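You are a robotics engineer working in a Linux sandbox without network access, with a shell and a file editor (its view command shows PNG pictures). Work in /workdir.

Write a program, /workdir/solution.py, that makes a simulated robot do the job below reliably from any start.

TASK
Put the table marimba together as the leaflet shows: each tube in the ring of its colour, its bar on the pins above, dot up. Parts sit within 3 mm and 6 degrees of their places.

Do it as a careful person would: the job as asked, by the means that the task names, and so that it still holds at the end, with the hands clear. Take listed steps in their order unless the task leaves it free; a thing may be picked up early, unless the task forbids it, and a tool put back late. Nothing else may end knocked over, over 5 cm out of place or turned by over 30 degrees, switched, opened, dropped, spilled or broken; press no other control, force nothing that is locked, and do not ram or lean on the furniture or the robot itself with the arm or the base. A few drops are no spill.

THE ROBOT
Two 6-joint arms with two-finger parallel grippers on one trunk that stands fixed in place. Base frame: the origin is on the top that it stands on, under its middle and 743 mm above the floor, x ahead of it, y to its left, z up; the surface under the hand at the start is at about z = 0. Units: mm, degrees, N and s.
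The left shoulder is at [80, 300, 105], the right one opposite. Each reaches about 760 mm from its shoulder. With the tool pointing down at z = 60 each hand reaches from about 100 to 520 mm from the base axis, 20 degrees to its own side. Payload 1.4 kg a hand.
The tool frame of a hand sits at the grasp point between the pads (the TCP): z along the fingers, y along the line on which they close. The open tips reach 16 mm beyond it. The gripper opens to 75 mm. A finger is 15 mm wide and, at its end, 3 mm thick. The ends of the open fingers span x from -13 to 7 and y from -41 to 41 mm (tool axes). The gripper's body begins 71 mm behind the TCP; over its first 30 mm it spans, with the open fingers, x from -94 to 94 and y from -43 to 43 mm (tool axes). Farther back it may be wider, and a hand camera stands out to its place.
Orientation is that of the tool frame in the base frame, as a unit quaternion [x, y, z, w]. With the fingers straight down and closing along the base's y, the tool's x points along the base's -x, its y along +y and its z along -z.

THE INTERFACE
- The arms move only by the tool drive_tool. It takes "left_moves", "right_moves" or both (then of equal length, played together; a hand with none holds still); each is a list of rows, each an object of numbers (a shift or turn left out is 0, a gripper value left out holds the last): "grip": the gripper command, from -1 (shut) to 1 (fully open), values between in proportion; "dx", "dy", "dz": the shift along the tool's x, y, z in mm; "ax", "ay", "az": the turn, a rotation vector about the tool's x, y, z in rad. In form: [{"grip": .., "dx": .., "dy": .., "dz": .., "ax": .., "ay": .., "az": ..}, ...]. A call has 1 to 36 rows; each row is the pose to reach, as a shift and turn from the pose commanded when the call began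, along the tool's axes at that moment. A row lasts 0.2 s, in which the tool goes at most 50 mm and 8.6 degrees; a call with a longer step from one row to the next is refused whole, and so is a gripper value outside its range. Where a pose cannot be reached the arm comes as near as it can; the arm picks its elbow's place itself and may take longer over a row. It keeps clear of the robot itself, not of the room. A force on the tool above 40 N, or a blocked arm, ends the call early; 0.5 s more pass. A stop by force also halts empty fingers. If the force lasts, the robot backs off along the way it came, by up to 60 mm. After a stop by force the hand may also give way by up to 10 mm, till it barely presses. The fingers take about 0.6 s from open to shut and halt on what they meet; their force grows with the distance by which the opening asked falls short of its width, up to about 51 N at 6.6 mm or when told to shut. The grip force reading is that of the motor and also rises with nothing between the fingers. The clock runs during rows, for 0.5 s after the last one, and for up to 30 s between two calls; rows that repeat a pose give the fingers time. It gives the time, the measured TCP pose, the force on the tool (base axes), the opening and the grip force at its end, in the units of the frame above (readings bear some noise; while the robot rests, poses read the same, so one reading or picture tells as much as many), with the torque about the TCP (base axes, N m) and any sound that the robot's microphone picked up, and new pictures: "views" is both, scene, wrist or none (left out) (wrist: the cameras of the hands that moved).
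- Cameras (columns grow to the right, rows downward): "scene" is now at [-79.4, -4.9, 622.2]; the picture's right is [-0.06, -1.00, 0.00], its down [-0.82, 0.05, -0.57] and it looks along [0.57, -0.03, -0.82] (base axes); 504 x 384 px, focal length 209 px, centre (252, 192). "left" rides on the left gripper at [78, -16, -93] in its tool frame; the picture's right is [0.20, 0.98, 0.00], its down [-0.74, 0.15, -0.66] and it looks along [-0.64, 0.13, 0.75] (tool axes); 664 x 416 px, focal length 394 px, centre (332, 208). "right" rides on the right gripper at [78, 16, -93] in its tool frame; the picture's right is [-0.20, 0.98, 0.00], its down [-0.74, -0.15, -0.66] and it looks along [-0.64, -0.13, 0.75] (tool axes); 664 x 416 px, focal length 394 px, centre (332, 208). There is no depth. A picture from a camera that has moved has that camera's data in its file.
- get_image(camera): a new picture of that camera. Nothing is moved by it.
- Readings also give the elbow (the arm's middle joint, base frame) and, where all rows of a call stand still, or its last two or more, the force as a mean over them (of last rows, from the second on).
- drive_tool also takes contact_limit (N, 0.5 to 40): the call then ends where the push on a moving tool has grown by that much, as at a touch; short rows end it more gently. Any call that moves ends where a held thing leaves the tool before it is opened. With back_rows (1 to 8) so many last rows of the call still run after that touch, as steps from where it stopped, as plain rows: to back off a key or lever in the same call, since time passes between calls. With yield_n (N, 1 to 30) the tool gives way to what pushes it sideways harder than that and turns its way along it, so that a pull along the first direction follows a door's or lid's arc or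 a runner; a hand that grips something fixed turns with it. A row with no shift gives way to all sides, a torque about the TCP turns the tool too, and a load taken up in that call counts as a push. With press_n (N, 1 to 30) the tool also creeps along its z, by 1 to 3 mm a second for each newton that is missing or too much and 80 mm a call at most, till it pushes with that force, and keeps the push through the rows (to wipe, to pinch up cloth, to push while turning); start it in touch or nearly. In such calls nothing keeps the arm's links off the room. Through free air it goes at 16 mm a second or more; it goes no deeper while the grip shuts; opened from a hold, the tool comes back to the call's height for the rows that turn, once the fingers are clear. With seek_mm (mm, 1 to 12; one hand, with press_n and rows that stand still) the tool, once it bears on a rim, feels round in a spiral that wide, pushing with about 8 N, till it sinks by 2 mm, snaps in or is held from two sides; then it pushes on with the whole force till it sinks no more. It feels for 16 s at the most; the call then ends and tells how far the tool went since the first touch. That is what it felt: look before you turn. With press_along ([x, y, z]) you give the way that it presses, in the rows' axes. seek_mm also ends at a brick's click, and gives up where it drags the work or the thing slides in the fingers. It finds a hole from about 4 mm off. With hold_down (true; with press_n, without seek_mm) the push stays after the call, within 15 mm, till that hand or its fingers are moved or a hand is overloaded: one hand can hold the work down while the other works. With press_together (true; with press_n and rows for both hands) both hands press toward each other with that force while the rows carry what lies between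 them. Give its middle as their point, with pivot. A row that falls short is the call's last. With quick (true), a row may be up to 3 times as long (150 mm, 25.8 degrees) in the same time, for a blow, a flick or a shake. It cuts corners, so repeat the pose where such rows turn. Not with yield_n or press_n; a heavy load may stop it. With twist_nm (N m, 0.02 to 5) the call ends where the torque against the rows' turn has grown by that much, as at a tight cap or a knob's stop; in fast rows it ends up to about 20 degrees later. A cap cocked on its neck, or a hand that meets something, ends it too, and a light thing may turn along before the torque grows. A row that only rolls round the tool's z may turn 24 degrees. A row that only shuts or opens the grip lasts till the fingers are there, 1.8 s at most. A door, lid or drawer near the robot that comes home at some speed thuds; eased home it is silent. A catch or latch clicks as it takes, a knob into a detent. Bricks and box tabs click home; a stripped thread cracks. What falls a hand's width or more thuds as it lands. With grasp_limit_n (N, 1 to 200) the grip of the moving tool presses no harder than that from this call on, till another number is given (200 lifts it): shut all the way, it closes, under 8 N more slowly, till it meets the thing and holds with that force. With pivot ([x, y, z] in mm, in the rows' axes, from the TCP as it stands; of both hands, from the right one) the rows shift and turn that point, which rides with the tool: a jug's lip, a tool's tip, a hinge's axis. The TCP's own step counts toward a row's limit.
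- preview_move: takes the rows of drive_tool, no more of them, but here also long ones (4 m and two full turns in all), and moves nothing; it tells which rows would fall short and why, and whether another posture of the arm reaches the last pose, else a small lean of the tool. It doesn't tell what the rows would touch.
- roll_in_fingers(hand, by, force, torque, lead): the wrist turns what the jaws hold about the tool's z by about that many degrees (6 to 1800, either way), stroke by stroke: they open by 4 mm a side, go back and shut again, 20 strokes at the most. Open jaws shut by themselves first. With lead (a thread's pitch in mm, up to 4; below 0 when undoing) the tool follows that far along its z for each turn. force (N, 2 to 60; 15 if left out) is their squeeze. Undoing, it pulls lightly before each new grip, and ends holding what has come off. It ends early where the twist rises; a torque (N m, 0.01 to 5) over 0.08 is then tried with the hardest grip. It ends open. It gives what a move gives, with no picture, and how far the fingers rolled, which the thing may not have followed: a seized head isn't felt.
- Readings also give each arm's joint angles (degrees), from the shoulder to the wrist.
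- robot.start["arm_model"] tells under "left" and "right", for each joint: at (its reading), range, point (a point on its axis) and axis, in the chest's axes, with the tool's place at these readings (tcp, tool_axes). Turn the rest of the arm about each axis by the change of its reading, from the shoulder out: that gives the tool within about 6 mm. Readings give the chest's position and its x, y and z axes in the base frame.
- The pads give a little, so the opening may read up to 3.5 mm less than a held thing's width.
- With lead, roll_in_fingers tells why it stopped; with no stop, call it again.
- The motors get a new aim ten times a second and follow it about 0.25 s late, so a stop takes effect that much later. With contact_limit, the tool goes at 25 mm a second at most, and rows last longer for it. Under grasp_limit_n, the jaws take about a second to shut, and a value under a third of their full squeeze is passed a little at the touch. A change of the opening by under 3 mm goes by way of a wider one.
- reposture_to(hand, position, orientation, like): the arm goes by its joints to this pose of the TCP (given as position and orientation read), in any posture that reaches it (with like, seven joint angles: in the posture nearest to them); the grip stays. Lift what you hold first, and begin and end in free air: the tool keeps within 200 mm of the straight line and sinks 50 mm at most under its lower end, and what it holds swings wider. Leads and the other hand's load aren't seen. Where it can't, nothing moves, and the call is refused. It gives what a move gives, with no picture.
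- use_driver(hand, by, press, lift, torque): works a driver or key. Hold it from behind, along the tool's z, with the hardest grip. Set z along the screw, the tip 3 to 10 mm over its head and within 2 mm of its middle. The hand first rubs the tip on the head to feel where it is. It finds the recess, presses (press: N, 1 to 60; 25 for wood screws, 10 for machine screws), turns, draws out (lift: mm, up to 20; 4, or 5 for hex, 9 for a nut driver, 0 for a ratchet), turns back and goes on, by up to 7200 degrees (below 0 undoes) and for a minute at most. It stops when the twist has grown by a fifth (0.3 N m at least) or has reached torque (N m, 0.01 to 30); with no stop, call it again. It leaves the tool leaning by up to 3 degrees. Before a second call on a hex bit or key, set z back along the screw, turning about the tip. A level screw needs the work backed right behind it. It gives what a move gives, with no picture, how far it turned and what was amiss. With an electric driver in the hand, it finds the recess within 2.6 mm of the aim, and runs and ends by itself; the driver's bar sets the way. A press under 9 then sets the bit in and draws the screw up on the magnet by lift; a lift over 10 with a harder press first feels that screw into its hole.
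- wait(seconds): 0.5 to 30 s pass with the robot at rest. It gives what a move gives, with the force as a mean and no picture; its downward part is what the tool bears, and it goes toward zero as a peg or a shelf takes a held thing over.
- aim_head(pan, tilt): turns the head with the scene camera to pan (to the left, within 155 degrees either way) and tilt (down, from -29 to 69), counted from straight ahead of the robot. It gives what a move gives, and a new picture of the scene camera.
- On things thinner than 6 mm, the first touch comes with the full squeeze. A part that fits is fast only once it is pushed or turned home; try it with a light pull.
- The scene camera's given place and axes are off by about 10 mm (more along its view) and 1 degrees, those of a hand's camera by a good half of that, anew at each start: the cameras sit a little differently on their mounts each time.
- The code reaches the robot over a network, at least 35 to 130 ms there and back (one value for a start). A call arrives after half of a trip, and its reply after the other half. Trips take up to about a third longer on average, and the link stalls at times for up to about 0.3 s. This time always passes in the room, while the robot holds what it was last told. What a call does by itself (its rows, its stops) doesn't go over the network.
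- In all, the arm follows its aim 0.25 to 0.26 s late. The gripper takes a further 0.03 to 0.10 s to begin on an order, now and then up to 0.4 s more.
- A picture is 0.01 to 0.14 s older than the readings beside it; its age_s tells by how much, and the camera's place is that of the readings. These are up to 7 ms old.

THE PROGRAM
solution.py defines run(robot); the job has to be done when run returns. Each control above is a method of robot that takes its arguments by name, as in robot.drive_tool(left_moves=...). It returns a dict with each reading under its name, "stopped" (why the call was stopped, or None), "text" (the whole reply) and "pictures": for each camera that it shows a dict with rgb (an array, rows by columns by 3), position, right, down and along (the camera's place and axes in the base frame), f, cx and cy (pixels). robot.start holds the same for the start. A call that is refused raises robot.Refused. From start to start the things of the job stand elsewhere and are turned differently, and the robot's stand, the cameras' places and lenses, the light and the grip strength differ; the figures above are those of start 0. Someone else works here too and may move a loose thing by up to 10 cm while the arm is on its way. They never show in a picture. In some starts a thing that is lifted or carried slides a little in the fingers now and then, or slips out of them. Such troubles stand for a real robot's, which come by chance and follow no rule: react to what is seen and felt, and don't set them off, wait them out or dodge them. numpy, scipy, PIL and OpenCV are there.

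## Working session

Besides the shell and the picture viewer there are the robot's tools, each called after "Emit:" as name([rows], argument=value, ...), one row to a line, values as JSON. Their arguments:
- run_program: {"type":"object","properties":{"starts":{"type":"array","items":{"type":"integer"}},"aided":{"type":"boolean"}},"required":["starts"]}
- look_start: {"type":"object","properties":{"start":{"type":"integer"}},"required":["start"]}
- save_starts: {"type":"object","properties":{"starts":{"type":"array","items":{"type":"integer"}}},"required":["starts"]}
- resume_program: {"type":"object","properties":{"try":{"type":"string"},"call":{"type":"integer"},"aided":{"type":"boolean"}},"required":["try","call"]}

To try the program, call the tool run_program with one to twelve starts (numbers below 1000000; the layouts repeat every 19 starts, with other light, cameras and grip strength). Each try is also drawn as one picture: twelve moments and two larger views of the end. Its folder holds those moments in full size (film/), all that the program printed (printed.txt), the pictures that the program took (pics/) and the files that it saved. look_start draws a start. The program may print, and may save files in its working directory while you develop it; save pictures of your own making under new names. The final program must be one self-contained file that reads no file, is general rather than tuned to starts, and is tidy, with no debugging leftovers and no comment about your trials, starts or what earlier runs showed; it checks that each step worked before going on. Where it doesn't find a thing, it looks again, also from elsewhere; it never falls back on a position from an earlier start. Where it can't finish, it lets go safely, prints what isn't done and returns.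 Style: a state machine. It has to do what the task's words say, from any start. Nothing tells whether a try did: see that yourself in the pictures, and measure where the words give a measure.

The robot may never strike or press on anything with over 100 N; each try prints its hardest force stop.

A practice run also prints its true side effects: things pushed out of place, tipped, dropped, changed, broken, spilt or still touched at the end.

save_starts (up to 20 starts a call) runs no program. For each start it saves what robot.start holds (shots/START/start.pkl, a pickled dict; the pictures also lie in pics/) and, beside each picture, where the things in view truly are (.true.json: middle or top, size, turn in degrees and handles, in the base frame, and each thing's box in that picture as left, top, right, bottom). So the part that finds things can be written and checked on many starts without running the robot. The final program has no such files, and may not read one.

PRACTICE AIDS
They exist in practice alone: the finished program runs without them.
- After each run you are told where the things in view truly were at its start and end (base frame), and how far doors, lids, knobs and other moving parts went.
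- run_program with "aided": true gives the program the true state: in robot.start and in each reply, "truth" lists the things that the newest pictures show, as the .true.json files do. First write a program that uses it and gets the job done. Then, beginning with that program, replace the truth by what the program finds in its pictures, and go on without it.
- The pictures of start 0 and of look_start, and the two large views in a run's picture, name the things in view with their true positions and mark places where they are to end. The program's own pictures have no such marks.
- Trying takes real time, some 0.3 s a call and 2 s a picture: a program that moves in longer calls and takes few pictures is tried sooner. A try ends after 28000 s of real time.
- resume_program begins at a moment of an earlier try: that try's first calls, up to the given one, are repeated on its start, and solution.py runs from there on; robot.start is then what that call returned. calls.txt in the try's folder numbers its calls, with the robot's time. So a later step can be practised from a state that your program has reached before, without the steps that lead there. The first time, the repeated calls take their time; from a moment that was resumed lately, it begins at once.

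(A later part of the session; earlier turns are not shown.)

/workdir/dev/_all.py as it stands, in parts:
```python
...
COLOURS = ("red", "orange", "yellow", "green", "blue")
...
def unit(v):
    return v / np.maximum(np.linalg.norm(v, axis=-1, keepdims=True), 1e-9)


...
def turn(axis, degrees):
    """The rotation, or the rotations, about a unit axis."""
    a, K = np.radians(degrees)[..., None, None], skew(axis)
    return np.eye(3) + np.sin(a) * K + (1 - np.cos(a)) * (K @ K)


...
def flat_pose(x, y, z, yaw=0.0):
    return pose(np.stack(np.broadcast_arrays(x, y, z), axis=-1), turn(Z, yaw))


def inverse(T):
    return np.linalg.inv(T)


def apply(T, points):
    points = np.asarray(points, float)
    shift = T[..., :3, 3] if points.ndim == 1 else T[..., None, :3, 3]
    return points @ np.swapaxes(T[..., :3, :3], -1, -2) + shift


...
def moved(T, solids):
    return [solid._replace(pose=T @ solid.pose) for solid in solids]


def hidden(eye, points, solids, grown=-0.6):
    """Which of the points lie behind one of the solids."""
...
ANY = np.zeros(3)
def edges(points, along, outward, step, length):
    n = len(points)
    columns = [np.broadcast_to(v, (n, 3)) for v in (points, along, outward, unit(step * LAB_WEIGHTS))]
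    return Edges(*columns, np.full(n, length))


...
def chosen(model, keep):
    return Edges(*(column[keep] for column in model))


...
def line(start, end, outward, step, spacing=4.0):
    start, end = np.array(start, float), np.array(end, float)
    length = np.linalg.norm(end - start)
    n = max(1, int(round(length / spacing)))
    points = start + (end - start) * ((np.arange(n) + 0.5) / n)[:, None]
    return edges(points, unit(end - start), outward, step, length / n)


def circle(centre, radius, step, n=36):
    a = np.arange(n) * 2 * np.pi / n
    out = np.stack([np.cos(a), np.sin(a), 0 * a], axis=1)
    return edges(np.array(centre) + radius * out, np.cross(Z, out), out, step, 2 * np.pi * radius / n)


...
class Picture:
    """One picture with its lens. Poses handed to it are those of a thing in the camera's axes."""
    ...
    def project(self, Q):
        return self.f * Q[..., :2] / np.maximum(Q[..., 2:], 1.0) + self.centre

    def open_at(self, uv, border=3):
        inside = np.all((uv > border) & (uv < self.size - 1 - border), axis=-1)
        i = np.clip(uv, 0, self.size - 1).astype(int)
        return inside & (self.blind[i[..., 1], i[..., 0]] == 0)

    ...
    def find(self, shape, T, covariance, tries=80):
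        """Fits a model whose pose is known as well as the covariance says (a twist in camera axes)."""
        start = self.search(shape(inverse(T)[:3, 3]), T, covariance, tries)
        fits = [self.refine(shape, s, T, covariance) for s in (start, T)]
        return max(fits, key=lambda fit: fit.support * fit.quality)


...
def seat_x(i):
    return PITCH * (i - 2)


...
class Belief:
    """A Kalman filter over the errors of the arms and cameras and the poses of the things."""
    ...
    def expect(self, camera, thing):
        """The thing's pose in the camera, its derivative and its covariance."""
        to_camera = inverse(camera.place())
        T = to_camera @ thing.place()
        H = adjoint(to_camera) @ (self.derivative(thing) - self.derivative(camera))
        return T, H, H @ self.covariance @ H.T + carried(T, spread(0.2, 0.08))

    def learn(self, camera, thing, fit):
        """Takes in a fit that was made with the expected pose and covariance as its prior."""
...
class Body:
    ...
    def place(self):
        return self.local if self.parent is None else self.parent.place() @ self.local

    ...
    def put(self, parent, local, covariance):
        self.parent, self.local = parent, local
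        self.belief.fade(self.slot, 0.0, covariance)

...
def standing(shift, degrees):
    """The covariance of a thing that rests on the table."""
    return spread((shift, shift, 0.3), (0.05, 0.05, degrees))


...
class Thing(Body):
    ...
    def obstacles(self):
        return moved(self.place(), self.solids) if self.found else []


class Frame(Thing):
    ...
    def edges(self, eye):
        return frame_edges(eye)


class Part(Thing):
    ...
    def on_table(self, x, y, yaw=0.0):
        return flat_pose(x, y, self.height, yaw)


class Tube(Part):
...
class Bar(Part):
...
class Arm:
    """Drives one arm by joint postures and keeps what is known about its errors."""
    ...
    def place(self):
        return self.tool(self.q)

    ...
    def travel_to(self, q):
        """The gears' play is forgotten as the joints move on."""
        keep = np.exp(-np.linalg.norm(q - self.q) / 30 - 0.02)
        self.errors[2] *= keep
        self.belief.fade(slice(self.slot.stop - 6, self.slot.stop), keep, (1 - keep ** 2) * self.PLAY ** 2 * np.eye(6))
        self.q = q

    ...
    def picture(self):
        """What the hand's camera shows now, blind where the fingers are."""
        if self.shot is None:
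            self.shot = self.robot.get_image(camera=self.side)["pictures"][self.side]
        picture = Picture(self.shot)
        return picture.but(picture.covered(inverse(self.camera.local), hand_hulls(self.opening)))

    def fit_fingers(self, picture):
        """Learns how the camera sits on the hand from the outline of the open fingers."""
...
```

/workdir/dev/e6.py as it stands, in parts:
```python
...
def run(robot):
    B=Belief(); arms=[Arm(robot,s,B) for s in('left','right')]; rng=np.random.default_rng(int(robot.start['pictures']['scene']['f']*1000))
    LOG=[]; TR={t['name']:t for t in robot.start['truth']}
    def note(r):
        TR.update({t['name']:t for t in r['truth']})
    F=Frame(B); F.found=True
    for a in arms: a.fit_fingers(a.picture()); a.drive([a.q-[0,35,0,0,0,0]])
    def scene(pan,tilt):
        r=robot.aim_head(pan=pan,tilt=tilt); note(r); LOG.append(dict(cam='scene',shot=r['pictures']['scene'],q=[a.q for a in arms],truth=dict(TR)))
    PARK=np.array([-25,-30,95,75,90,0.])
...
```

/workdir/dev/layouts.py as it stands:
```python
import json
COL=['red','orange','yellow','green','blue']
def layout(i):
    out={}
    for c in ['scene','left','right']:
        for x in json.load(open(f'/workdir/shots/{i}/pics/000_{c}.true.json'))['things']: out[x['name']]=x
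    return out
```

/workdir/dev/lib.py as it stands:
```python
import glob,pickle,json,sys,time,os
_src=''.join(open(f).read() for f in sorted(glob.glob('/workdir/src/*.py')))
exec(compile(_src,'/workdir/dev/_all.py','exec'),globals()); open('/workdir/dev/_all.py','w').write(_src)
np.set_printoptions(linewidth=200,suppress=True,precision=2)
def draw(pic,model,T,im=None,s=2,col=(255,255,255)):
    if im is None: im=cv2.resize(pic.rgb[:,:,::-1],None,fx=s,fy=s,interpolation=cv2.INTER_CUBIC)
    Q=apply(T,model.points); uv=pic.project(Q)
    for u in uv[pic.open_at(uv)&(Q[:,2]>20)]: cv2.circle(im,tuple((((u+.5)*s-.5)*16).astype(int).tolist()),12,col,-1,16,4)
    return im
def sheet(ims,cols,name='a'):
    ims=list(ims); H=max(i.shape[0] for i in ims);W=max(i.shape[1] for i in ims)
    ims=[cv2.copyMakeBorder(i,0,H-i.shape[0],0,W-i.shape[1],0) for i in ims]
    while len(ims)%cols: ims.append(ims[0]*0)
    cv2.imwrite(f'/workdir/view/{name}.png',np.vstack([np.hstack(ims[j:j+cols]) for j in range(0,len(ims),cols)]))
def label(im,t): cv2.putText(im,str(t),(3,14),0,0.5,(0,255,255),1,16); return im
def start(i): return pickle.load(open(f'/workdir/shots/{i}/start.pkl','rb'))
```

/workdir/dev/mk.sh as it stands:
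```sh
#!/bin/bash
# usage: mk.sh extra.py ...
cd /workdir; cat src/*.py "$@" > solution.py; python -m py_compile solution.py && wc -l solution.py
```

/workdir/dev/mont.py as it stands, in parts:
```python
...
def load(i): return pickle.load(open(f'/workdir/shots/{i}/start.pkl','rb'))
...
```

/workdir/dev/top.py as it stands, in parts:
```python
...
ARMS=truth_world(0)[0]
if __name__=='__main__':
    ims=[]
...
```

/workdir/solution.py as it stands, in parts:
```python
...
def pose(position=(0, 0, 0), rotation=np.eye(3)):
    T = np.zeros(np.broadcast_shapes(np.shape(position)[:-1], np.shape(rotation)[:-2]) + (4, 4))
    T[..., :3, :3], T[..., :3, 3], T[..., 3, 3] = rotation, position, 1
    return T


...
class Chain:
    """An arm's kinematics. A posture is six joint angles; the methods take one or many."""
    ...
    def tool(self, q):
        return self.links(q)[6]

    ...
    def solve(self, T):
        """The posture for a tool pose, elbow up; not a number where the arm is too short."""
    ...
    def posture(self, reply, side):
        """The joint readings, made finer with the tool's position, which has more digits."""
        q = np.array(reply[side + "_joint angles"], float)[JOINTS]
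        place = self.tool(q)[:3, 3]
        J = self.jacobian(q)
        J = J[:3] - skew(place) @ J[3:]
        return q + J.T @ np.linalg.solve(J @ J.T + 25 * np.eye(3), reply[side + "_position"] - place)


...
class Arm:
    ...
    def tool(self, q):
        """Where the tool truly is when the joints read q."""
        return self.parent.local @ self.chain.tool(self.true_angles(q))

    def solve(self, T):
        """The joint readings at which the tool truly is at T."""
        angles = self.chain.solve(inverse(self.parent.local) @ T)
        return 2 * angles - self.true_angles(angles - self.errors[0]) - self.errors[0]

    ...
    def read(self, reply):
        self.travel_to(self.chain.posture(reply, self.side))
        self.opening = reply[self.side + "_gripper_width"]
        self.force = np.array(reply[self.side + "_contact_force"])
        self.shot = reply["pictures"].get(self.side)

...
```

Emit:
run_program(starts=[17,12,2], aided=true)

```text
start 17: the program crashed; ended at 18 s after 8 calls; force stops 0; side effects: none; picture: runs/015_start17/film.png
truly, at the start (base frame, mm): marimba frame middle [391.0, 192.0, 81.0], turned -127.0 degrees; red-collared tube middle [728.0, 461.0, 53.0], turned 108.0 degrees; red-dotted bar middle [117.0, 120.0, 8.0], turned 55.0 degrees; orange-collared tube middle [121.0, -121.0, 47.0], turned -32.0 degrees; orange-dotted bar middle [528.0, 370.0, 8.0], turned -129.0 degrees; yellow-collared tube middle [534.0, 508.0, 40.0], turned -49.0 degrees; yellow-dotted bar middle [315.0, -115.0, 8.0], turned 179.0 degrees; green-collared tube middle [342.0, 411.0, 35.0], turned 74.0 degrees; green-dotted bar middle [233.0, 322.0, 8.0], turned -40.0 degrees; blue-collared tube middle [-91.0, -60.0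, 31.0], turned 111.0 degrees; blue-dotted bar middle [428.0, 563.0, 8.0], turned 2.0 degrees; beeswax tin lid middle [438.0, -212.0, 27.0], turned -135.0 degrees; beeswax tin middle [438.0, -212.0, 15.0], turned -135.0 degrees; marimba mallet middle [297.0, -326.0, 11.0], turned -131.0 degrees; marimba mallet middle [262.0, -361.0, 11.0], turned -140.0 degrees
truly, at the end (base frame, mm): marimba frame middle [391.0, 192.0, 81.0], turned -127.0 degrees; red-collared tube middle [728.0, 461.0, 53.0], turned 108.0 degrees; red-dotted bar middle [117.0, 120.0, 8.0], turned 55.0 degrees; orange-collared tube middle [121.0, -121.0, 47.0], turned -32.0 degrees; orange-dotted bar middle [528.0, 370.0, 8.0], turned -129.0 degrees; yellow-collared tube middle [534.0, 508.0, 40.0], turned -49.0 degrees; yellow-dotted bar middle [315.0, -115.0, 8.0], turned 179.0 degrees; green-collared tube middle [342.0, 411.0, 35.0], turned 74.0 degrees; green-dotted bar middle [233.0, 322.0, 8.0], turned -40.0 degrees; blue-collared tube middle [-91.0, -60.0, 31.0], turned 111.0 degrees; blue-dotted bar middle [428.0, 563.0, 8.0], turned 2.0 degrees; marimba mallet middle [262.0, -361.0, 11.0], turned -140.0 degrees; marimba mallet middle [297.0, -326.0, 11.0], turned -131.0 degrees; beeswax tin lid middle [438.0, -212.0, 27.0], turned -135.0 degrees; beeswax tin middle [438.0, -212.0, 15.0], turned -135.0 degrees
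Traceback (most recent call last):
  File "solution.py", line 1006, in run
    Q=rng.uniform((-60,-45,25,10,45,-110),(110,55,140,84,135,110),(6000,6)); g,h=room_for(a,Q,obstacles(a),75); Q=Q[(g>60)&(h>150)&(h<330)]
                                                                                              ~~~~~~~~~^^^
  File "solution.py", line 1002, in obstacles
    t=TR['marimba frame']; F.local=flat_pose(*t['centre'][:2],0,t['yaw']); t=TR['leaflet']; L=flat_pose(*t['centre'][:2],0,t['yaw']+90)
                                                                             ~~^^^^^^^^^^^
KeyError: 'leaflet'

start 12: the program crashed; ended at 17 s after 8 calls; force stops 0; side effects: none; picture: runs/015_start12/film.png
truly, at the start (base frame, mm): marimba frame middle [290.0, 153.0, 81.0], turned -1.0 degrees; red-collared tube middle [357.0, 622.0, 53.0], turned 51.0 degrees; red-dotted bar middle [414.0, -325.0, 8.0], turned 63.0 degrees; orange-collared tube middle [210.0, -115.0, 47.0], turned 16.0 degrees; orange-dotted bar middle [356.0, 342.0, 8.0], turned -32.0 degrees; yellow-dotted bar middle [555.0, 4.0, 8.0], turned -160.0 degrees; green-collared tube middle [162.0, 308.0, 35.0], turned -55.0 degrees; green-dotted bar middle [400.0, -53.0, 8.0], turned -94.0 degrees; blue-collared tube middle [369.0, -153.0, 31.0], turned 13.0 degrees; blue-dotted bar middle [303.0, 716.0, 8.0], turned -113.0 degrees; marimba mallet middle [640.0, -270.0, 11.0], turned -95.0 degrees; marimba mallet middle [640.0, -220.0, 11.0], turned -86.0 degrees; leaflet middle [620.0, 567.0, 133.0], turned -87.0 degrees; beeswax tin lid middle [660.0, -40.0, 27.0], turned -90.0 degrees; beeswax tin middle [660.0, -40.0, 15.0], turned -90.0 degrees
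truly, at the end (base frame, mm): marimba frame middle [290.0, 153.0, 81.0], turned -1.0 degrees; red-collared tube middle [357.0, 622.0, 53.0], turned 51.0 degrees; red-dotted bar middle [414.0, -325.0, 8.0], turned 63.0 degrees; orange-collared tube middle [210.0, -115.0, 47.0], turned 16.0 degrees; orange-dotted bar middle [356.0, 342.0, 8.0], turned -32.0 degrees; yellow-dotted bar middle [555.0, 4.0, 8.0], turned -160.0 degrees; green-collared tube middle [162.0, 308.0, 35.0], turned -55.0 degrees; green-dotted bar middle [400.0, -53.0, 8.0], turned -94.0 degrees; blue-collared tube middle [369.0, -153.0, 31.0], turned 13.0 degrees; blue-dotted bar middle [303.0, 716.0, 8.0], turned -113.0 degrees; leaflet middle [620.0, 567.0, 133.0], turned -87.0 degrees
Traceback (most recent call last):
  File "solution.py", line 1011, in run
    j=((seen@w)-np.abs(Q-a.q).max(axis=1)/150).argmax(); w=w*np.where(seen[j],.3,1)
ValueError: attempt to get argmax of an empty sequence

start 2: the program crashed; ended at 17 s after 8 calls; force stops 0; side effects: none; picture: runs/015_start2/film.png
truly, at the start (base frame, mm): marimba frame middle [336.0, -14.0, 81.0], turned -89.0 degrees; red-collared tube middle [205.0, 0.0, 53.0], turned -118.0 degrees; red-dotted bar middle [117.0, -102.0, 8.0], turned -20.0 degrees; orange-collared tube middle [252.0, -574.0, 47.0], turned -155.0 degrees; orange-dotted bar middle [393.0, 202.0, 8.0], turned 94.0 degrees; yellow-collared tube middle [367.0, 266.0, 40.0], turned 55.0 degrees; yellow-dotted bar middle [344.0, -408.0, 8.0], turned 14.0 degrees; green-collared tube middle [196.0, 261.0, 35.0], turned 130.0 degrees; green-dotted bar middle [482.0, -271.0, 8.0], turned -131.0 degrees; blue-dotted bar middle [323.0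, 469.0, 8.0], turned 50.0 degrees; leaflet middle [632.0, 389.0, 133.0], turned -90.0 degrees; beeswax tin lid middle [660.0, -240.0, 27.0], turned -90.0 degrees; beeswax tin middle [660.0, -240.0, 15.0], turned -90.0 degrees; marimba mallet middle [640.0, -420.0, 11.0], turned -86.0 degrees; marimba mallet middle [640.0, -470.0, 11.0], turned -95.0 degrees
truly, at the end (base frame, mm): marimba frame middle [336.0, -14.0, 81.0], turned -89.0 degrees; red-collared tube middle [205.0, 0.0, 53.0], turned -118.0 degrees; red-dotted bar middle [117.0, -102.0, 8.0], turned -20.0 degrees; orange-collared tube middle [252.0, -574.0, 47.0], turned -155.0 degrees; orange-dotted bar middle [393.0, 202.0, 8.0], turned 94.0 degrees; yellow-collared tube middle [367.0, 266.0, 40.0], turned 55.0 degrees; yellow-dotted bar middle [344.0, -408.0, 8.0], turned 14.0 degrees; green-collared tube middle [196.0, 261.0, 35.0], turned 130.0 degrees; green-dotted bar middle [482.0, -271.0, 8.0], turned -131.0 degrees; blue-collared tube middle [256.0, -439.0, 31.0], turned 123.0 degrees; blue-dotted bar middle [323.0, 469.0, 8.0], turned 50.0 degrees; leaflet middle [632.0, 389.0, 133.0], turned -90.0 degrees
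Traceback (most recent call last):
  File "solution.py", line 1011, in run
    j=((seen@w)-np.abs(Q-a.q).max(axis=1)/150).argmax(); w=w*np.where(seen[j],.3,1)
ValueError: attempt to get argmax of an empty sequence
```

```bash
cd /workdir; python - <<'E'
s=open('dev/e6.py').read()
s=s.replace("(g>60)","(g>40)")
s=s.replace("t=TR['leaflet']; L=","t=TR.get('leaflet') or dict(centre=[835,240],yaw=-135); L=")
open('dev/e6.py','w').write(s)
E
dev/mk.sh dev/e6.py
cat > dev/fake.py <<'E'
"""kinematic stand-in for crash tests"""
from lib import *
from layouts import layout
class Fake:
    class Refused(Exception): pass
    def __init__(s,i):
        s.start=start(i); s.start['truth']=list(layout(i).values()); s.ch={k:Chain(s.start,k) for k in('left','right')}
        s.q={k:s.ch[k].posture(s.start,k) for k in s.ch}; s.w={k:75. for k in s.ch}; s.calls=0; s.pics=0; s.rows=0
    def reply(s,cams=()):
        r=dict(s.start); r['pictures']={c:s.start['pictures'][c] for c in cams}; s.calls+=1; s.pics+=len(cams)
        for k in s.ch:
            r[k+'_joint angles']=list(np.insert(s.q[k],2,0)); r[k+'_position']=s.ch[k].tool(s.q[k])[:3,3]; r[k+'_gripper_width']=s.w[k]
        return r
    def drive_tool(s,views='none',**kw):
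        cams=[]
        for k in s.ch:
            rows=kw.get(k+'_moves')
            if rows:
                assert len(rows)<=36
                r=rows[-1]; T=s.ch[k].tool(s.q[k])@pose([r['dx'],r['dy'],r['dz']],Rotation.from_rotvec([r['ax'],r['ay'],r['az']]).as_matrix())
                s.q[k]=s.ch[k].solve(T); s.rows+=len(rows)
                if 'grip' in r: s.w[k]=37.5*(r['grip']+1)
                if views=='wrist': cams.append(k)
        return s.reply(cams)
    def get_image(s,camera): return s.reply([camera])
    def aim_head(s,pan,tilt): return s.reply(['scene'])
if __name__=='__main__':
    import runpy; os.chdir('/tmp')
    for i in map(int,sys.argv[1:]):
        f=Fake(i); t=time.time(); runpy.run_path('/workdir/solution.py')['run'](f); print(i,f.calls,f.pics,f.rows,round(time.time()-t,1))
E
cd dev; python fake.py 17 12 2 8
```

```text
1017 solution.py
17 31 14 270 7.8
12 30 14 215 2.9
2 30 14 240 2.9
8 31 14 232 3.8
```

Emit:
run_program(starts=[17,12,2,8,19,22,29,34], aided=true)

```text
start 17: the program ran to its end; ended at 80 s after 31 calls; force stops 0; side effects: none; picture: runs/016_start17/film.png
truly, at the start (base frame, mm): marimba frame middle [391.0, 192.0, 81.0], turned -127.0 degrees; red-collared tube middle [728.0, 461.0, 53.0], turned 108.0 degrees; red-dotted bar middle [117.0, 120.0, 8.0], turned 55.0 degrees; orange-collared tube middle [121.0, -121.0, 47.0], turned -32.0 degrees; orange-dotted bar middle [528.0, 370.0, 8.0], turned -129.0 degrees; yellow-collared tube middle [534.0, 508.0, 40.0], turned -49.0 degrees; yellow-dotted bar middle [315.0, -115.0, 8.0], turned 179.0 degrees; green-collared tube middle [342.0, 411.0, 35.0], turned 74.0 degrees; green-dotted bar middle [233.0, 322.0, 8.0], turned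 -40.0 degrees; blue-collared tube middle [-91.0, -60.0, 31.0], turned 111.0 degrees; blue-dotted bar middle [428.0, 563.0, 8.0], turned 2.0 degrees; beeswax tin lid middle [438.0, -212.0, 27.0], turned -135.0 degrees; beeswax tin middle [438.0, -212.0, 15.0], turned -135.0 degrees; marimba mallet middle [297.0, -326.0, 11.0], turned -131.0 degrees; marimba mallet middle [262.0, -361.0, 11.0], turned -140.0 degrees
truly, at the end (base frame, mm): marimba frame middle [391.0, 192.0, 81.0], turned -127.0 degrees; red-collared tube middle [728.0, 461.0, 53.0], turned 108.0 degrees; red-dotted bar middle [117.0, 120.0, 8.0], turned 55.0 degrees; orange-collared tube middle [121.0, -121.0, 47.0], turned -32.0 degrees; orange-dotted bar middle [528.0, 370.0, 8.0], turned -129.0 degrees; yellow-collared tube middle [534.0, 508.0, 40.0], turned -49.0 degrees; yellow-dotted bar middle [315.0, -115.0, 8.0], turned 179.0 degrees; green-collared tube middle [342.0, 411.0, 35.0], turned 74.0 degrees; green-dotted bar middle [233.0, 322.0, 8.0], turned -40.0 degrees; blue-collared tube middle [-91.0, -60.0, 31.0], turned 111.0 degrees; blue-dotted bar middle [428.0, 563.0, 8.0], turned 2.0 degrees; marimba mallet middle [262.0, -361.0, 11.0], turned -140.0 degrees; marimba mallet middle [297.0, -326.0, 11.0], turned -131.0 degrees; beeswax tin lid middle [438.0, -212.0, 27.0], turned -135.0 degrees; beeswax tin middle [438.0, -212.0, 15.0], turned -135.0 degrees

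start 12: the program ran to its end; ended at 65 s after 30 calls; force stops 0; side effects: none; picture: runs/016_start12/film.png
truly, at the start (base frame, mm): marimba frame middle [290.0, 153.0, 81.0], turned -1.0 degrees; red-collared tube middle [357.0, 622.0, 53.0], turned 51.0 degrees; red-dotted bar middle [414.0, -325.0, 8.0], turned 63.0 degrees; orange-collared tube middle [210.0, -115.0, 47.0], turned 16.0 degrees; orange-dotted bar middle [356.0, 342.0, 8.0], turned -32.0 degrees; yellow-dotted bar middle [555.0, 4.0, 8.0], turned -160.0 degrees; green-collared tube middle [162.0, 308.0, 35.0], turned -55.0 degrees; green-dotted bar middle [400.0, -53.0, 8.0], turned -94.0 degrees; blue-collared tube middle [369.0, -153.0, 31.0], turned 13.0 degrees; blue-dotted bar middle [303.0, 716.0, 8.0], turned -113.0 degrees; marimba mallet middle [640.0, -270.0, 11.0], turned -95.0 degrees; marimba mallet middle [640.0, -220.0, 11.0], turned -86.0 degrees; leaflet middle [620.0, 567.0, 133.0], turned -87.0 degrees; beeswax tin lid middle [660.0, -40.0, 27.0], turned -90.0 degrees; beeswax tin middle [660.0, -40.0, 15.0], turned -90.0 degrees
truly, at the end (base frame, mm): marimba frame middle [290.0, 153.0, 81.0], turned -1.0 degrees; red-collared tube middle [357.0, 622.0, 53.0], turned 51.0 degrees; red-dotted bar middle [414.0, -325.0, 8.0], turned 63.0 degrees; orange-collared tube middle [210.0, -115.0, 47.0], turned 16.0 degrees; orange-dotted bar middle [356.0, 342.0, 8.0], turned -32.0 degrees; yellow-dotted bar middle [555.0, 4.0, 8.0], turned -160.0 degrees; green-collared tube middle [162.0, 308.0, 35.0], turned -55.0 degrees; green-dotted bar middle [400.0, -53.0, 8.0], turned -94.0 degrees; blue-collared tube middle [369.0, -153.0, 31.0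], turned 13.0 degrees; blue-dotted bar middle [303.0, 716.0, 8.0], turned -113.0 degrees; leaflet middle [620.0, 567.0, 133.0], turned -87.0 degrees

start 2: the program ran to its end; ended at 78 s after 30 calls; force stops 0; side effects: none; picture: runs/016_start2/film.png
truly, at the start (base frame, mm): marimba frame middle [336.0, -14.0, 81.0], turned -89.0 degrees; red-collared tube middle [205.0, 0.0, 53.0], turned -118.0 degrees; red-dotted bar middle [117.0, -102.0, 8.0], turned -20.0 degrees; orange-collared tube middle [252.0, -574.0, 47.0], turned -155.0 degrees; orange-dotted bar middle [393.0, 202.0, 8.0], turned 94.0 degrees; yellow-collared tube middle [367.0, 266.0, 40.0], turned 55.0 degrees; yellow-dotted bar middle [344.0, -408.0, 8.0], turned 14.0 degrees; green-collared tube middle [196.0, 261.0, 35.0], turned 130.0 degrees; green-dotted bar middle [482.0, -271.0, 8.0], turned -131.0 degrees; blue-dotted bar middle [323.0, 469.0, 8.0], turned 50.0 degrees; leaflet middle [632.0, 389.0, 133.0], turned -90.0 degrees; beeswax tin lid middle [660.0, -240.0, 27.0], turned -90.0 degrees; beeswax tin middle [660.0, -240.0, 15.0], turned -90.0 degrees; marimba mallet middle [640.0, -420.0, 11.0], turned -86.0 degrees; marimba mallet middle [640.0, -470.0, 11.0], turned -95.0 degrees
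truly, at the end (base frame, mm): marimba frame middle [336.0, -14.0, 81.0], turned -89.0 degrees; red-collared tube middle [205.0, 0.0, 53.0], turned -118.0 degrees; red-dotted bar middle [117.0, -102.0, 8.0], turned -20.0 degrees; orange-collared tube middle [252.0, -574.0, 47.0], turned -155.0 degrees; orange-dotted bar middle [393.0, 202.0, 8.0], turned 94.0 degrees; yellow-collared tube middle [367.0, 266.0, 40.0], turned 55.0 degrees; yellow-dotted bar middle [344.0, -408.0, 8.0], turned 14.0 degrees; green-collared tube middle [196.0, 261.0, 35.0], turned 130.0 degrees; green-dotted bar middle [482.0, -271.0, 8.0], turned -131.0 degrees; blue-collared tube middle [256.0, -439.0, 31.0], turned 123.0 degrees; blue-dotted bar middle [323.0, 469.0, 8.0], turned 50.0 degrees; leaflet middle [632.0, 389.0, 133.0], turned -90.0 degrees

start 8: the program ran to its end; ended at 70 s after 30 calls; force stops 0; side effects: none; picture: runs/016_start8/film.png
truly, at the start (base frame, mm): marimba frame middle [531.0, 205.0, 81.0], turned 3.0 degrees; red-collared tube middle [346.0, 352.0, 53.0], turned 92.0 degrees; red-dotted bar middle [137.0, -13.0, 8.0], turned 168.0 degrees; orange-collared tube middle [325.0, 94.0, 47.0], turned 2.0 degrees; orange-dotted bar middle [375.0, 503.0, 8.0], turned 172.0 degrees; yellow-collared tube middle [140.0, 391.0, 40.0], turned -146.0 degrees; yellow-dotted bar middle [232.0, -160.0, 8.0], turned 165.0 degrees; green-collared tube middle [484.0, 539.0, 35.0], turned 178.0 degrees; green-dotted bar middle [192.0, 230.0, 8.0], turned -30.0 degrees; blue-collared tube middle [390.0, 33.0, 31.0], turned -160.0 degrees; blue-dotted bar middle [268.0, 611.0, 8.0], turned 21.0 degrees; marimba mallet middle [640.0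, -270.0, 11.0], turned -95.0 degrees; marimba mallet middle [640.0, -220.0, 11.0], turned -86.0 degrees; beeswax tin lid middle [660.0, -40.0, 27.0], turned -90.0 degrees; beeswax tin middle [660.0, -40.0, 15.0], turned -90.0 degrees
truly, at the end (base frame, mm): marimba frame middle [531.0, 205.0, 81.0], turned 3.0 degrees; red-collared tube middle [346.0, 352.0, 53.0], turned 92.0 degrees; red-dotted bar middle [137.0, -13.0, 8.0], turned 168.0 degrees; orange-collared tube middle [325.0, 94.0, 47.0], turned 2.0 degrees; orange-dotted bar middle [375.0, 503.0, 8.0], turned 172.0 degrees; yellow-collared tube middle [140.0, 391.0, 40.0], turned -146.0 degrees; yellow-dotted bar middle [232.0, -160.0, 8.0], turned 165.0 degrees; green-collared tube middle [484.0, 539.0, 35.0], turned 178.0 degrees; green-dotted bar middle [192.0, 230.0, 8.0], turned -30.0 degrees; blue-collared tube middle [390.0, 33.0, 31.0], turned -160.0 degrees; blue-dotted bar middle [268.0, 611.0, 8.0], turned 21.0 degrees; leaflet middle [629.0, 532.0, 133.0], turned -92.0 degrees

start 19: the program ran to its end; ended at 64 s after 30 calls; force stops 0; side effects: none; picture: runs/016_start19/film.png
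truly, at the start (base frame, mm): marimba frame middle [446.0, -158.0, 81.0], turned -176.0 degrees; red-collared tube middle [357.0, 382.0, 53.0], turned 31.0 degrees; red-dotted bar middle [499.0, -381.0, 8.0], turned -178.0 degrees; orange-dotted bar middle [373.0, 74.0, 8.0], turned 47.0 degrees; yellow-collared tube middle [96.0, 148.0, 40.0], turned 60.0 degrees; yellow-dotted bar middle [136.0, -136.0, 8.0], turned 49.0 degrees; green-collared tube middle [222.0, 273.0, 35.0], turned -114.0 degrees; green-dotted bar middle [352.0, -369.0, 8.0], turned 160.0 degrees; blue-dotted bar middle [144.0, 1.0, 8.0], turned -70.0 degrees; leaflet middle [636.0, 218.0, 133.0], turned -88.0 degrees; beeswax tin lid middle [660.0, -340.0, 27.0], turned -90.0 degrees; beeswax tin middle [660.0, -340.0, 15.0], turned -90.0 degrees; marimba mallet middle [640.0, -520.0, 11.0], turned -86.0 degrees; marimba mallet middle [640.0, -570.0, 11.0], turned -95.0 degrees
truly, at the end (base frame, mm): marimba frame middle [446.0, -158.0, 81.0], turned -176.0 degrees; red-collared tube middle [357.0, 382.0, 53.0], turned 31.0 degrees; red-dotted bar middle [499.0, -381.0, 8.0], turned -178.0 degrees; orange-collared tube middle [368.0, -503.0, 47.0], turned -145.0 degrees; orange-dotted bar middle [373.0, 74.0, 8.0], turned 47.0 degrees; yellow-collared tube middle [96.0, 148.0, 40.0], turned 60.0 degrees; yellow-dotted bar middle [136.0, -136.0, 8.0], turned 49.0 degrees; green-collared tube middle [222.0, 273.0, 35.0], turned -114.0 degrees; green-dotted bar middle [352.0, -369.0, 8.0], turned 160.0 degrees; blue-collared tube middle [203.0, -397.0, 31.0], turned 144.0 degrees; blue-dotted bar middle [144.0, 1.0, 8.0], turned -70.0 degrees

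start 22: the program ran to its end; ended at 74 s after 30 calls; force stops 0; side effects: none; picture: runs/016_start22/film.png
truly, at the start (base frame, mm): marimba frame middle [288.0, 115.0, 81.0], turned 89.0 degrees; red-collared tube middle [58.0, 574.0, 53.0], turned 97.0 degrees; red-dotted bar middle [415.0, -96.0, 8.0], turned 91.0 degrees; orange-collared tube middle [467.0, -1.0, 47.0], turned -105.0 degrees; orange-dotted bar middle [226.0, 362.0, 8.0], turned 73.0 degrees; yellow-collared tube middle [393.0, 337.0, 40.0], turned 75.0 degrees; yellow-dotted bar middle [79.0, -142.0, 8.0], turned 53.0 degrees; green-collared tube middle [210.0, 525.0, 35.0], turned 150.0 degrees; green-dotted bar middle [347.0, -293.0, 8.0], turned 103.0 degrees; blue-collared tube middle [274.0, -145.0, 31.0], turned -158.0 degrees; blue-dotted bar middle [320.0, 525.0, 8.0], turned -24.0 degrees; leaflet middle [676.0, 394.0, 133.0], turned -91.0 degrees; marimba mallet middle [640.0, -270.0, 11.0], turned -95.0 degrees; marimba mallet middle [640.0, -220.0, 11.0], turned -86.0 degrees; beeswax tin lid middle [660.0, -40.0, 27.0], turned -90.0 degrees; beeswax tin middle [660.0, -40.0, 15.0], turned -90.0 degrees
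truly, at the end (base frame, mm): marimba frame middle [288.0, 115.0, 81.0], turned 89.0 degrees; red-dotted bar middle [415.0, -96.0, 8.0], turned 91.0 degrees; orange-collared tube middle [467.0, -1.0, 47.0], turned -105.0 degrees; orange-dotted bar middle [226.0, 362.0, 8.0], turned 73.0 degrees; yellow-collared tube middle [393.0, 337.0, 40.0], turned 75.0 degrees; yellow-dotted bar middle [79.0, -142.0, 8.0], turned 53.0 degrees; green-collared tube middle [210.0, 525.0, 35.0], turned 150.0 degrees; green-dotted bar middle [347.0, -293.0, 8.0], turned 103.0 degrees; blue-collared tube middle [274.0, -145.0, 31.0], turned -158.0 degrees; blue-dotted bar middle [320.0, 525.0, 8.0], turned -24.0 degrees

start 29: the program ran to its end; ended at 68 s after 30 calls; force stops 0; side effects: none; picture: runs/016_start29/film.png
truly, at the start (base frame, mm): marimba frame middle [333.0, 160.0, 81.0], turned -177.0 degrees; red-collared tube middle [481.0, 545.0, 53.0], turned -132.0 degrees; red-dotted bar middle [155.0, -138.0, 8.0], turned 36.0 degrees; orange-collared tube middle [481.0, -146.0, 47.0], turned -9.0 degrees; orange-dotted bar middle [311.0, 513.0, 8.0], turned 139.0 degrees; yellow-collared tube middle [354.0, 663.0, 40.0], turned 108.0 degrees; yellow-dotted bar middle [413.0, -350.0, 8.0], turned 90.0 degrees; green-dotted bar middle [160.0, 24.0, 8.0], turned 84.0 degrees; blue-collared tube middle [400.0, -59.0, 31.0], turned -169.0 degrees; blue-dotted bar middle [371.0, 354.0, 8.0], turned -134.0 degrees; marimba mallet middle [640.0, -270.0, 11.0], turned -95.0 degrees; marimba mallet middle [640.0, -220.0, 11.0], turned -86.0 degrees; beeswax tin lid middle [660.0, -40.0, 27.0], turned -90.0 degrees; beeswax tin middle [660.0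, -40.0, 15.0], turned -90.0 degrees
truly, at the end (base frame, mm): marimba frame middle [333.0, 160.0, 81.0], turned -177.0 degrees; red-collared tube middle [481.0, 545.0, 53.0], turned -132.0 degrees; red-dotted bar middle [155.0, -138.0, 8.0], turned 36.0 degrees; orange-collared tube middle [481.0, -146.0, 47.0], turned -9.0 degrees; orange-dotted bar middle [311.0, 513.0, 8.0], turned 139.0 degrees; yellow-collared tube middle [354.0, 663.0, 40.0], turned 108.0 degrees; yellow-dotted bar middle [413.0, -350.0, 8.0], turned 90.0 degrees; green-collared tube middle [158.0, 440.0, 35.0], turned -68.0 degrees; green-dotted bar middle [160.0, 24.0, 8.0], turned 84.0 degrees; blue-collared tube middle [400.0, -59.0, 31.0], turned -169.0 degrees; blue-dotted bar middle [371.0, 354.0, 8.0], turned -134.0 degrees

start 34: the program ran to its end; ended at 78 s after 30 calls; force stops 0; side effects: none; picture: runs/016_start34/film.png
truly, at the start (base frame, mm): marimba frame middle [260.0, -42.0, 81.0], turned -44.0 degrees; red-collared tube middle [173.0, 200.0, 53.0], turned -57.0 degrees; red-dotted bar middle [400.0, -547.0, 8.0], turned -55.0 degrees; orange-collared tube middle [163.0, -512.0, 47.0], turned -130.0 degrees; orange-dotted bar middle [442.0, 234.0, 8.0], turned -103.0 degrees; yellow-collared tube middle [252.0, 228.0, 40.0], turned 75.0 degrees; yellow-dotted bar middle [253.0, -343.0, 8.0], turned -89.0 degrees; green-collared tube middle [305.0, 400.0, 35.0], turned -22.0 degrees; green-dotted bar middle [493.0, -217.0, 8.0], turned 13.0 degrees; blue-dotted bar middle [324.0, 511.0, 8.0], turned -143.0 degrees; beeswax tin lid middle [660.0, -240.0, 27.0], turned -90.0 degrees; leaflet middle [682.0, 219.0, 133.0], turned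 -93.0 degrees; beeswax tin middle [660.0, -240.0, 15.0], turned -90.0 degrees; marimba mallet middle [640.0, -420.0, 11.0], turned -86.0 degrees; marimba mallet middle [640.0, -470.0, 11.0], turned -95.0 degrees
truly, at the end (base frame, mm): marimba frame middle [260.0, -42.0, 81.0], turned -44.0 degrees; red-collared tube middle [173.0, 200.0, 53.0], turned -57.0 degrees; red-dotted bar middle [400.0, -547.0, 8.0], turned -55.0 degrees; orange-collared tube middle [163.0, -512.0, 47.0], turned -130.0 degrees; orange-dotted bar middle [442.0, 234.0, 8.0], turned -103.0 degrees; yellow-collared tube middle [252.0, 228.0, 40.0], turned 75.0 degrees; yellow-dotted bar middle [253.0, -343.0, 8.0], turned -89.0 degrees; green-collared tube middle [305.0, 400.0, 35.0], turned -22.0 degrees; green-dotted bar middle [493.0, -217.0, 8.0], turned 13.0 degrees; blue-collared tube middle [309.0, -433.0, 31.0], turned 18.0 degrees; blue-dotted bar middle [324.0, 511.0, 8.0], turned -143.0 degrees
```

```bash
cd /workdir/dev; cat > data.py <<'E'
from lib import *
RUNS=[17,12,2,8,19,22,29,34]
def survey(i): return pickle.load(open(f'/workdir/runs/016_start{i}/log.pkl','rb'))
E
cat > v2.py <<'E'
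from data import *
st,LOG=survey(17)
ims=[cv2.resize(l['shot']['rgb'][:,:,::-1],(420,300) if l['cam']=='scene' else (420,263),interpolation=cv2.INTER_AREA) for l in LOG]
st,LOG=survey(22)
ims=ims[:12]+[cv2.resize(l['shot']['rgb'][:,:,::-1],(420,263),interpolation=cv2.INTER_AREA) for l in LOG[5:13:2]]
sheet(ims,4)
E
python v2.py
```

```text
(no output)
```

View /workdir/view/a.png

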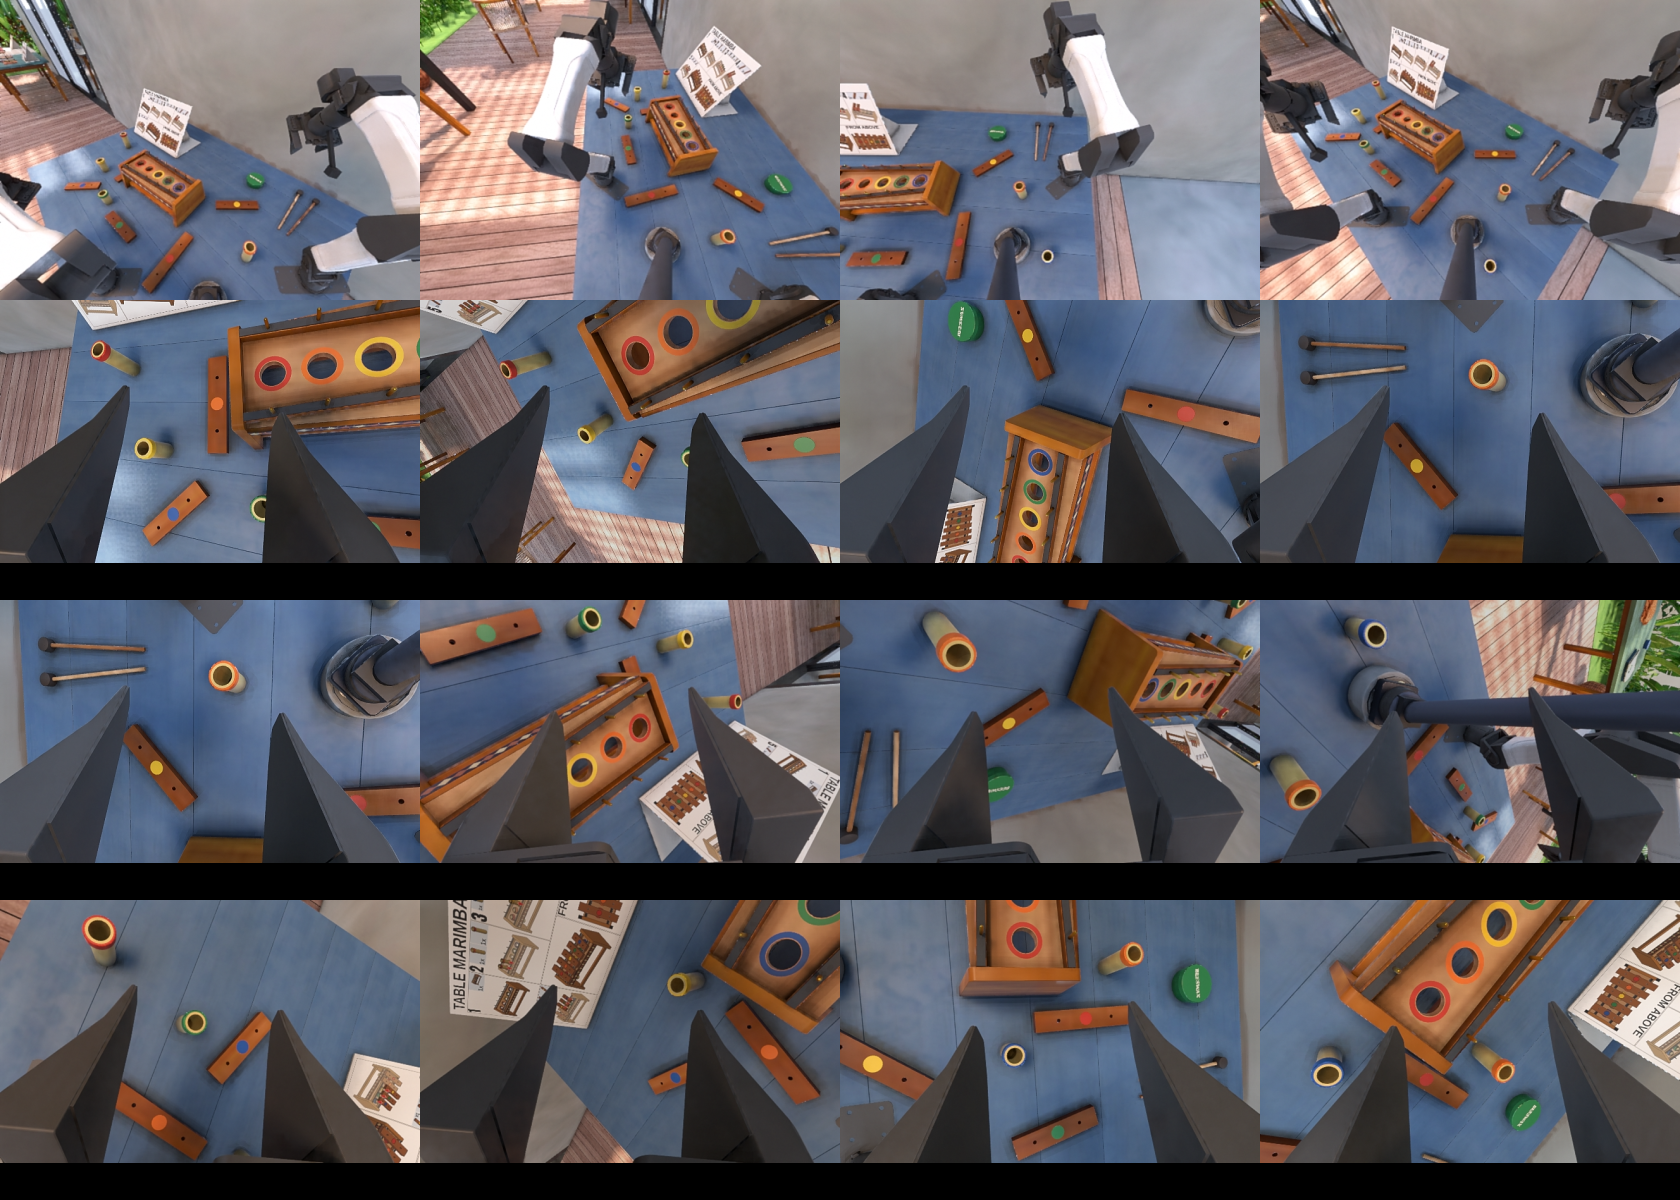

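```bash
cd /workdir/dev; cat >> data.py <<'E'
def tname(th): return 'marimba frame' if isinstance(th,Frame) else COLOURS[th.index]+('-collared tube' if isinstance(th,Tube) else '-dotted bar')
def world(st,TR,sd=(1,.7)):
    class R: start=st
    B=Belief(); arms={s:Arm(R,s,B) for s in('left','right')}
    things=[Frame(B)]+[Tube(B,k) for k in range(5)]+[Bar(B,k) for k in range(5)]
    for a in arms.values(): a.fit_fingers(a.picture())
    for th in things:
        t=TR.get(tname(th))
        if t: th.put(None,flat_pose(*t['centre'][:2],0,t['yaw']) if isinstance(th,Frame) else th.on_table(*t['centre'][:2],t['yaw']+90),standing(*sd)); th.found=True
    return B,arms,things
E
cat > lab1.py <<'E'
from data import *
OUT=[]
for i in RUNS:
    st,LOG=survey(i); B,arms,things=world(st,LOG[-1]['truth'])
    for rep in range(2):
      for l in LOG:
        if l['cam']=='scene': continue
        a=arms[l['cam']]; a.travel_to(l['q']); a.shot=l['shot']; pic=a.picture(); rec=dict(run=i,side=a.side,shot=l['shot'],blind=pic.blind,fits={})
        for th in things:
            if not th.found: continue
            T,_,S=B.expect(a.camera,th); others=moved(inverse(th.place()),[s for o in things if o is not th for s in o.obstacles()])
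            def shape(eye):
                m=th.edges(eye); return chosen(m,~hidden(eye,m.points,others,1.0))
            m=shape(inverse(T)[:3,3]); Q=apply(T,m.points)
            if (pic.open_at(pic.project(Q))&(Q[:,2]>30)).sum()<30: continue
            f=pic.find(shape,T,S)
            if f.quality>.55 and f.support>15: B.learn(a.camera,th,f)
            rec['fits'][th.name]=(f.pose,f.quality,f.support)
        rec['camera']=a.camera.place(); rec['places']={th.name:th.place() for th in things if th.found}
        if rep: OUT.append(rec)
    print(i,[round(np.median([v[1] for r in OUT if r['run']==i for k,v in r['fits'].items() if n in k]),2) for n in('frame','tube','bar')],flush=True)
pickle.dump(OUT,open('/workdir/dev/lab.pkl','wb'))
E
time python lab1.py
```

```text
17 [np.float64(0.93), np.float64(0.74), np.float64(0.96)]
12 [np.float64(0.91), np.float64(0.71), np.float64(0.99)]
2 [np.float64(0.83), np.float64(0.79), np.float64(0.83)]
8 [np.float64(0.91), np.float64(0.73), np.float64(0.97)]
19 [np.float64(0.86), np.float64(0.74), np.float64(0.96)]
22 [np.float64(0.8), np.float64(0.78), np.float64(0.97)]
29 [np.float64(0.8), np.float64(0.73), np.float64(0.93)]
34 [np.float64(0.91), np.float64(0.76), np.float64(0.94)]
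real	2m28.670s
user	2m27.403s
sys	0m1.750s
```

```bash
cd /workdir/dev; cat > col1.py <<'E'
from data import *
D=pickle.load(open('lab.pkl','rb'))
from collections import defaultdict
S=defaultdict(list)
def samp(pic,T,pts,key):
    uv=pic.project(apply(T,pts)); ok=pic.open_at(uv)
    if ok.sum()>len(pts)*.7:
        uv=np.round(uv[ok]).astype(int); S[key].append(np.median(pic.rgb[uv[:,1],uv[:,0]],axis=0))
ring=lambda r,z=0,x=0:circle((x,0,z),r,ANY).points
for r in D:
    pic=Picture(r['shot']); pic.blind=r['blind']
    for n,(T,q,s) in r['fits'].items():
        if q<.6 or s<15: continue
        c=n.split()[0]
        if n=='frame':
            for i in range(5): samp(pic,T,ring(19.2,126,seat_x(i)),'ring '+COLOURS[i]); samp(pic,T,ring(26,126,seat_x(i)),'shelf')
            for x in(-156,156): samp(pic,T,line((x,-70,139),(x,70,139),X,ANY).points,'oak')
        elif 'tube' in n:
            samp(pic,T,ring(16.2),'collar '+c); samp(pic,T,ring(12.7),'cream'); samp(pic,T,ring(6),'bore')
            eye=inverse(T)[:3,3]; u=unit(eye*[1,1,0])
            if unit(eye)[2]<.9: samp(pic,T,line(14*u-25*Z,14*u-55*Z,X,ANY).points,'bamboo'); samp(pic,T,np.array([turn(Z,np.array(a))@(18*u)-5*Z for a in np.arange(-40,41,10.)]),'side '+c)
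        else:
            samp(pic,T,ring(6),'dot '+c); samp(pic,T,np.r_[line((18,0,0),(36,0,0),X,ANY).points,line((-18,0,0),(-36,0,0),X,ANY).points],'rose'); samp(pic,T,line((-50,35,-15),(50,35,-15),X,ANY).points,'table')
for k in sorted(S):
    v=np.array(S[k])+8.; L=np.log(v); f=np.c_[L[:,0]-L[:,1],L[:,2]-L[:,1],L.mean(1)]
    print(f'{k:14s}',len(v),np.median(v-8,0).round(),*[np.percentile(f[:,j],[3,50,97]).round(2) for j in range(3)])
pickle.dump(dict(S),open('col.pkl','wb'))
ims=[]
for r in D[::3]:
    pic=Picture(r['shot'])
    for n,(T,q,s) in r['fits'].items():
        if 'tube' in n and q>.6 and s>15 and len(ims)<48:
            g=np.dstack(np.meshgrid(np.linspace(-35,35,120),np.linspace(-35,35,120))+(np.zeros((120,120)),)); uv=pic.project(apply(T,g)).astype('f4')
            ims.append(label(cv2.remap(pic.rgb[:,:,::-1],uv[...,0],uv[...,1],2),f'{n[0]} {np.linalg.norm(T[:3,3]):.0f} {q:.2f}'))
sheet(ims,12)
E
python col1.py
```

```text
bamboo         90 [130. 114.  77.] [0.05 0.12 0.19] [-0.48 -0.37 -0.22] [4.35 4.72 5.08]
bore           117 [76. 54. 24.] [0.17 0.3  0.41] [-0.85 -0.65 -0.46] [3.65 4.   4.44]
collar blue    19 [ 82.  99. 140.] [-0.28 -0.13 -0.03] [0.2  0.33 0.43] [4.5  4.75 4.96]
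collar green   20 [110. 140.  91.] [-0.43 -0.27  0.  ] [-0.51 -0.38 -0.26] [4.5  4.78 4.95]
collar orange  25 [216. 125.  74.] [0.32 0.53 0.61] [-0.66 -0.51 -0.25] [4.67 4.9  5.11]
collar red     24 [193.  98.  76.] [0.4  0.6  0.95] [-0.34 -0.24 -0.15] [4.47 4.81 4.97]
collar yellow  19 [230. 199. 108.] [0.05 0.14 0.2 ] [-0.81 -0.63 -0.38] [4.78 5.22 5.33]
cream          111 [228. 197. 138.] [0.02 0.12 0.24] [-0.44 -0.35 -0.19] [4.93 5.25 5.43]
dot blue       26 [ 65. 102. 170.] [-0.56 -0.44 -0.11] [0.36 0.5  0.58] [4.43 4.73 4.88]
dot green      30 [ 67. 138.  88.] [-0.8  -0.64 -0.3 ] [-0.53 -0.43 -0.34] [4.48 4.6  4.87]
dot orange     30 [229. 117.  54.] [0.45 0.64 0.73] [-0.8  -0.68 -0.55] [4.57 4.82 5.06]
dot red        28 [204.  69.  61.] [0.86 0.97 1.11] [-0.21 -0.12 -0.01] [4.35 4.65 4.9 ]
dot yellow     24 [242. 198.  74.] [0.   0.17 0.24] [-1.15 -0.89 -0.69] [4.85 5.07 5.28]
oak            33 [174.  95.  38.] [0.46 0.55 0.6 ] [-1.07 -0.84 -0.52] [4.29 4.58 4.87]
ring blue      16 [ 59.  82. 130.] [-0.4  -0.26  0.07] [0.32 0.42 0.57] [4.33 4.53 4.73]
ring green     19 [ 70. 126.  77.] [-0.66 -0.58 -0.25] [-0.56 -0.47 -0.34] [4.27 4.55 4.77]
ring orange    26 [232. 113.  54.] [0.52 0.69 0.77] [-0.8  -0.7  -0.52] [4.65 4.8  4.96]
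ring red       26 [202.  64.  50.] [0.9  1.08 1.14] [-0.26 -0.22 -0.15] [4.45 4.56 4.78]
ring yellow    22 [238. 187.  62.] [0.12 0.21 0.29] [-1.19 -1.02 -0.79] [4.88 5.01 5.18]
rose           122 [149.  82.  49.] [0.42 0.55 0.65] [-0.65 -0.48 -0.21] [4.21 4.53 4.89]
shelf          107 [190. 130.  85.] [0.28 0.37 0.43] [-0.47 -0.38 -0.27] [4.58 4.91 5.17]
side blue      14 [ 30.  60. 118.] [-0.68 -0.57 -0.48] [0.51 0.55 0.69] [3.92 4.23 4.55]
side green     18 [36. 92. 61.] [-0.86 -0.75 -0.65] [-0.47 -0.39 -0.3 ] [4.   4.22 4.54]
side orange    23 [163.  78.  36.] [0.63 0.72 0.79] [-0.86 -0.7  -0.44] [4.18 4.45 4.78]
side red       20 [150.  44.  38.] [1.   1.07 1.17] [-0.22 -0.11 -0.02] [4.14 4.27 4.52]
side yellow    17 [177. 133.  41.] [0.18 0.24 0.29] [-1.2  -1.09 -0.96] [4.33 4.67 4.87]
table          120 [ 87. 101. 124.] [-0.27 -0.15  0.44] [-0.16  0.19  0.34] [4.39 4.71 4.95]
```

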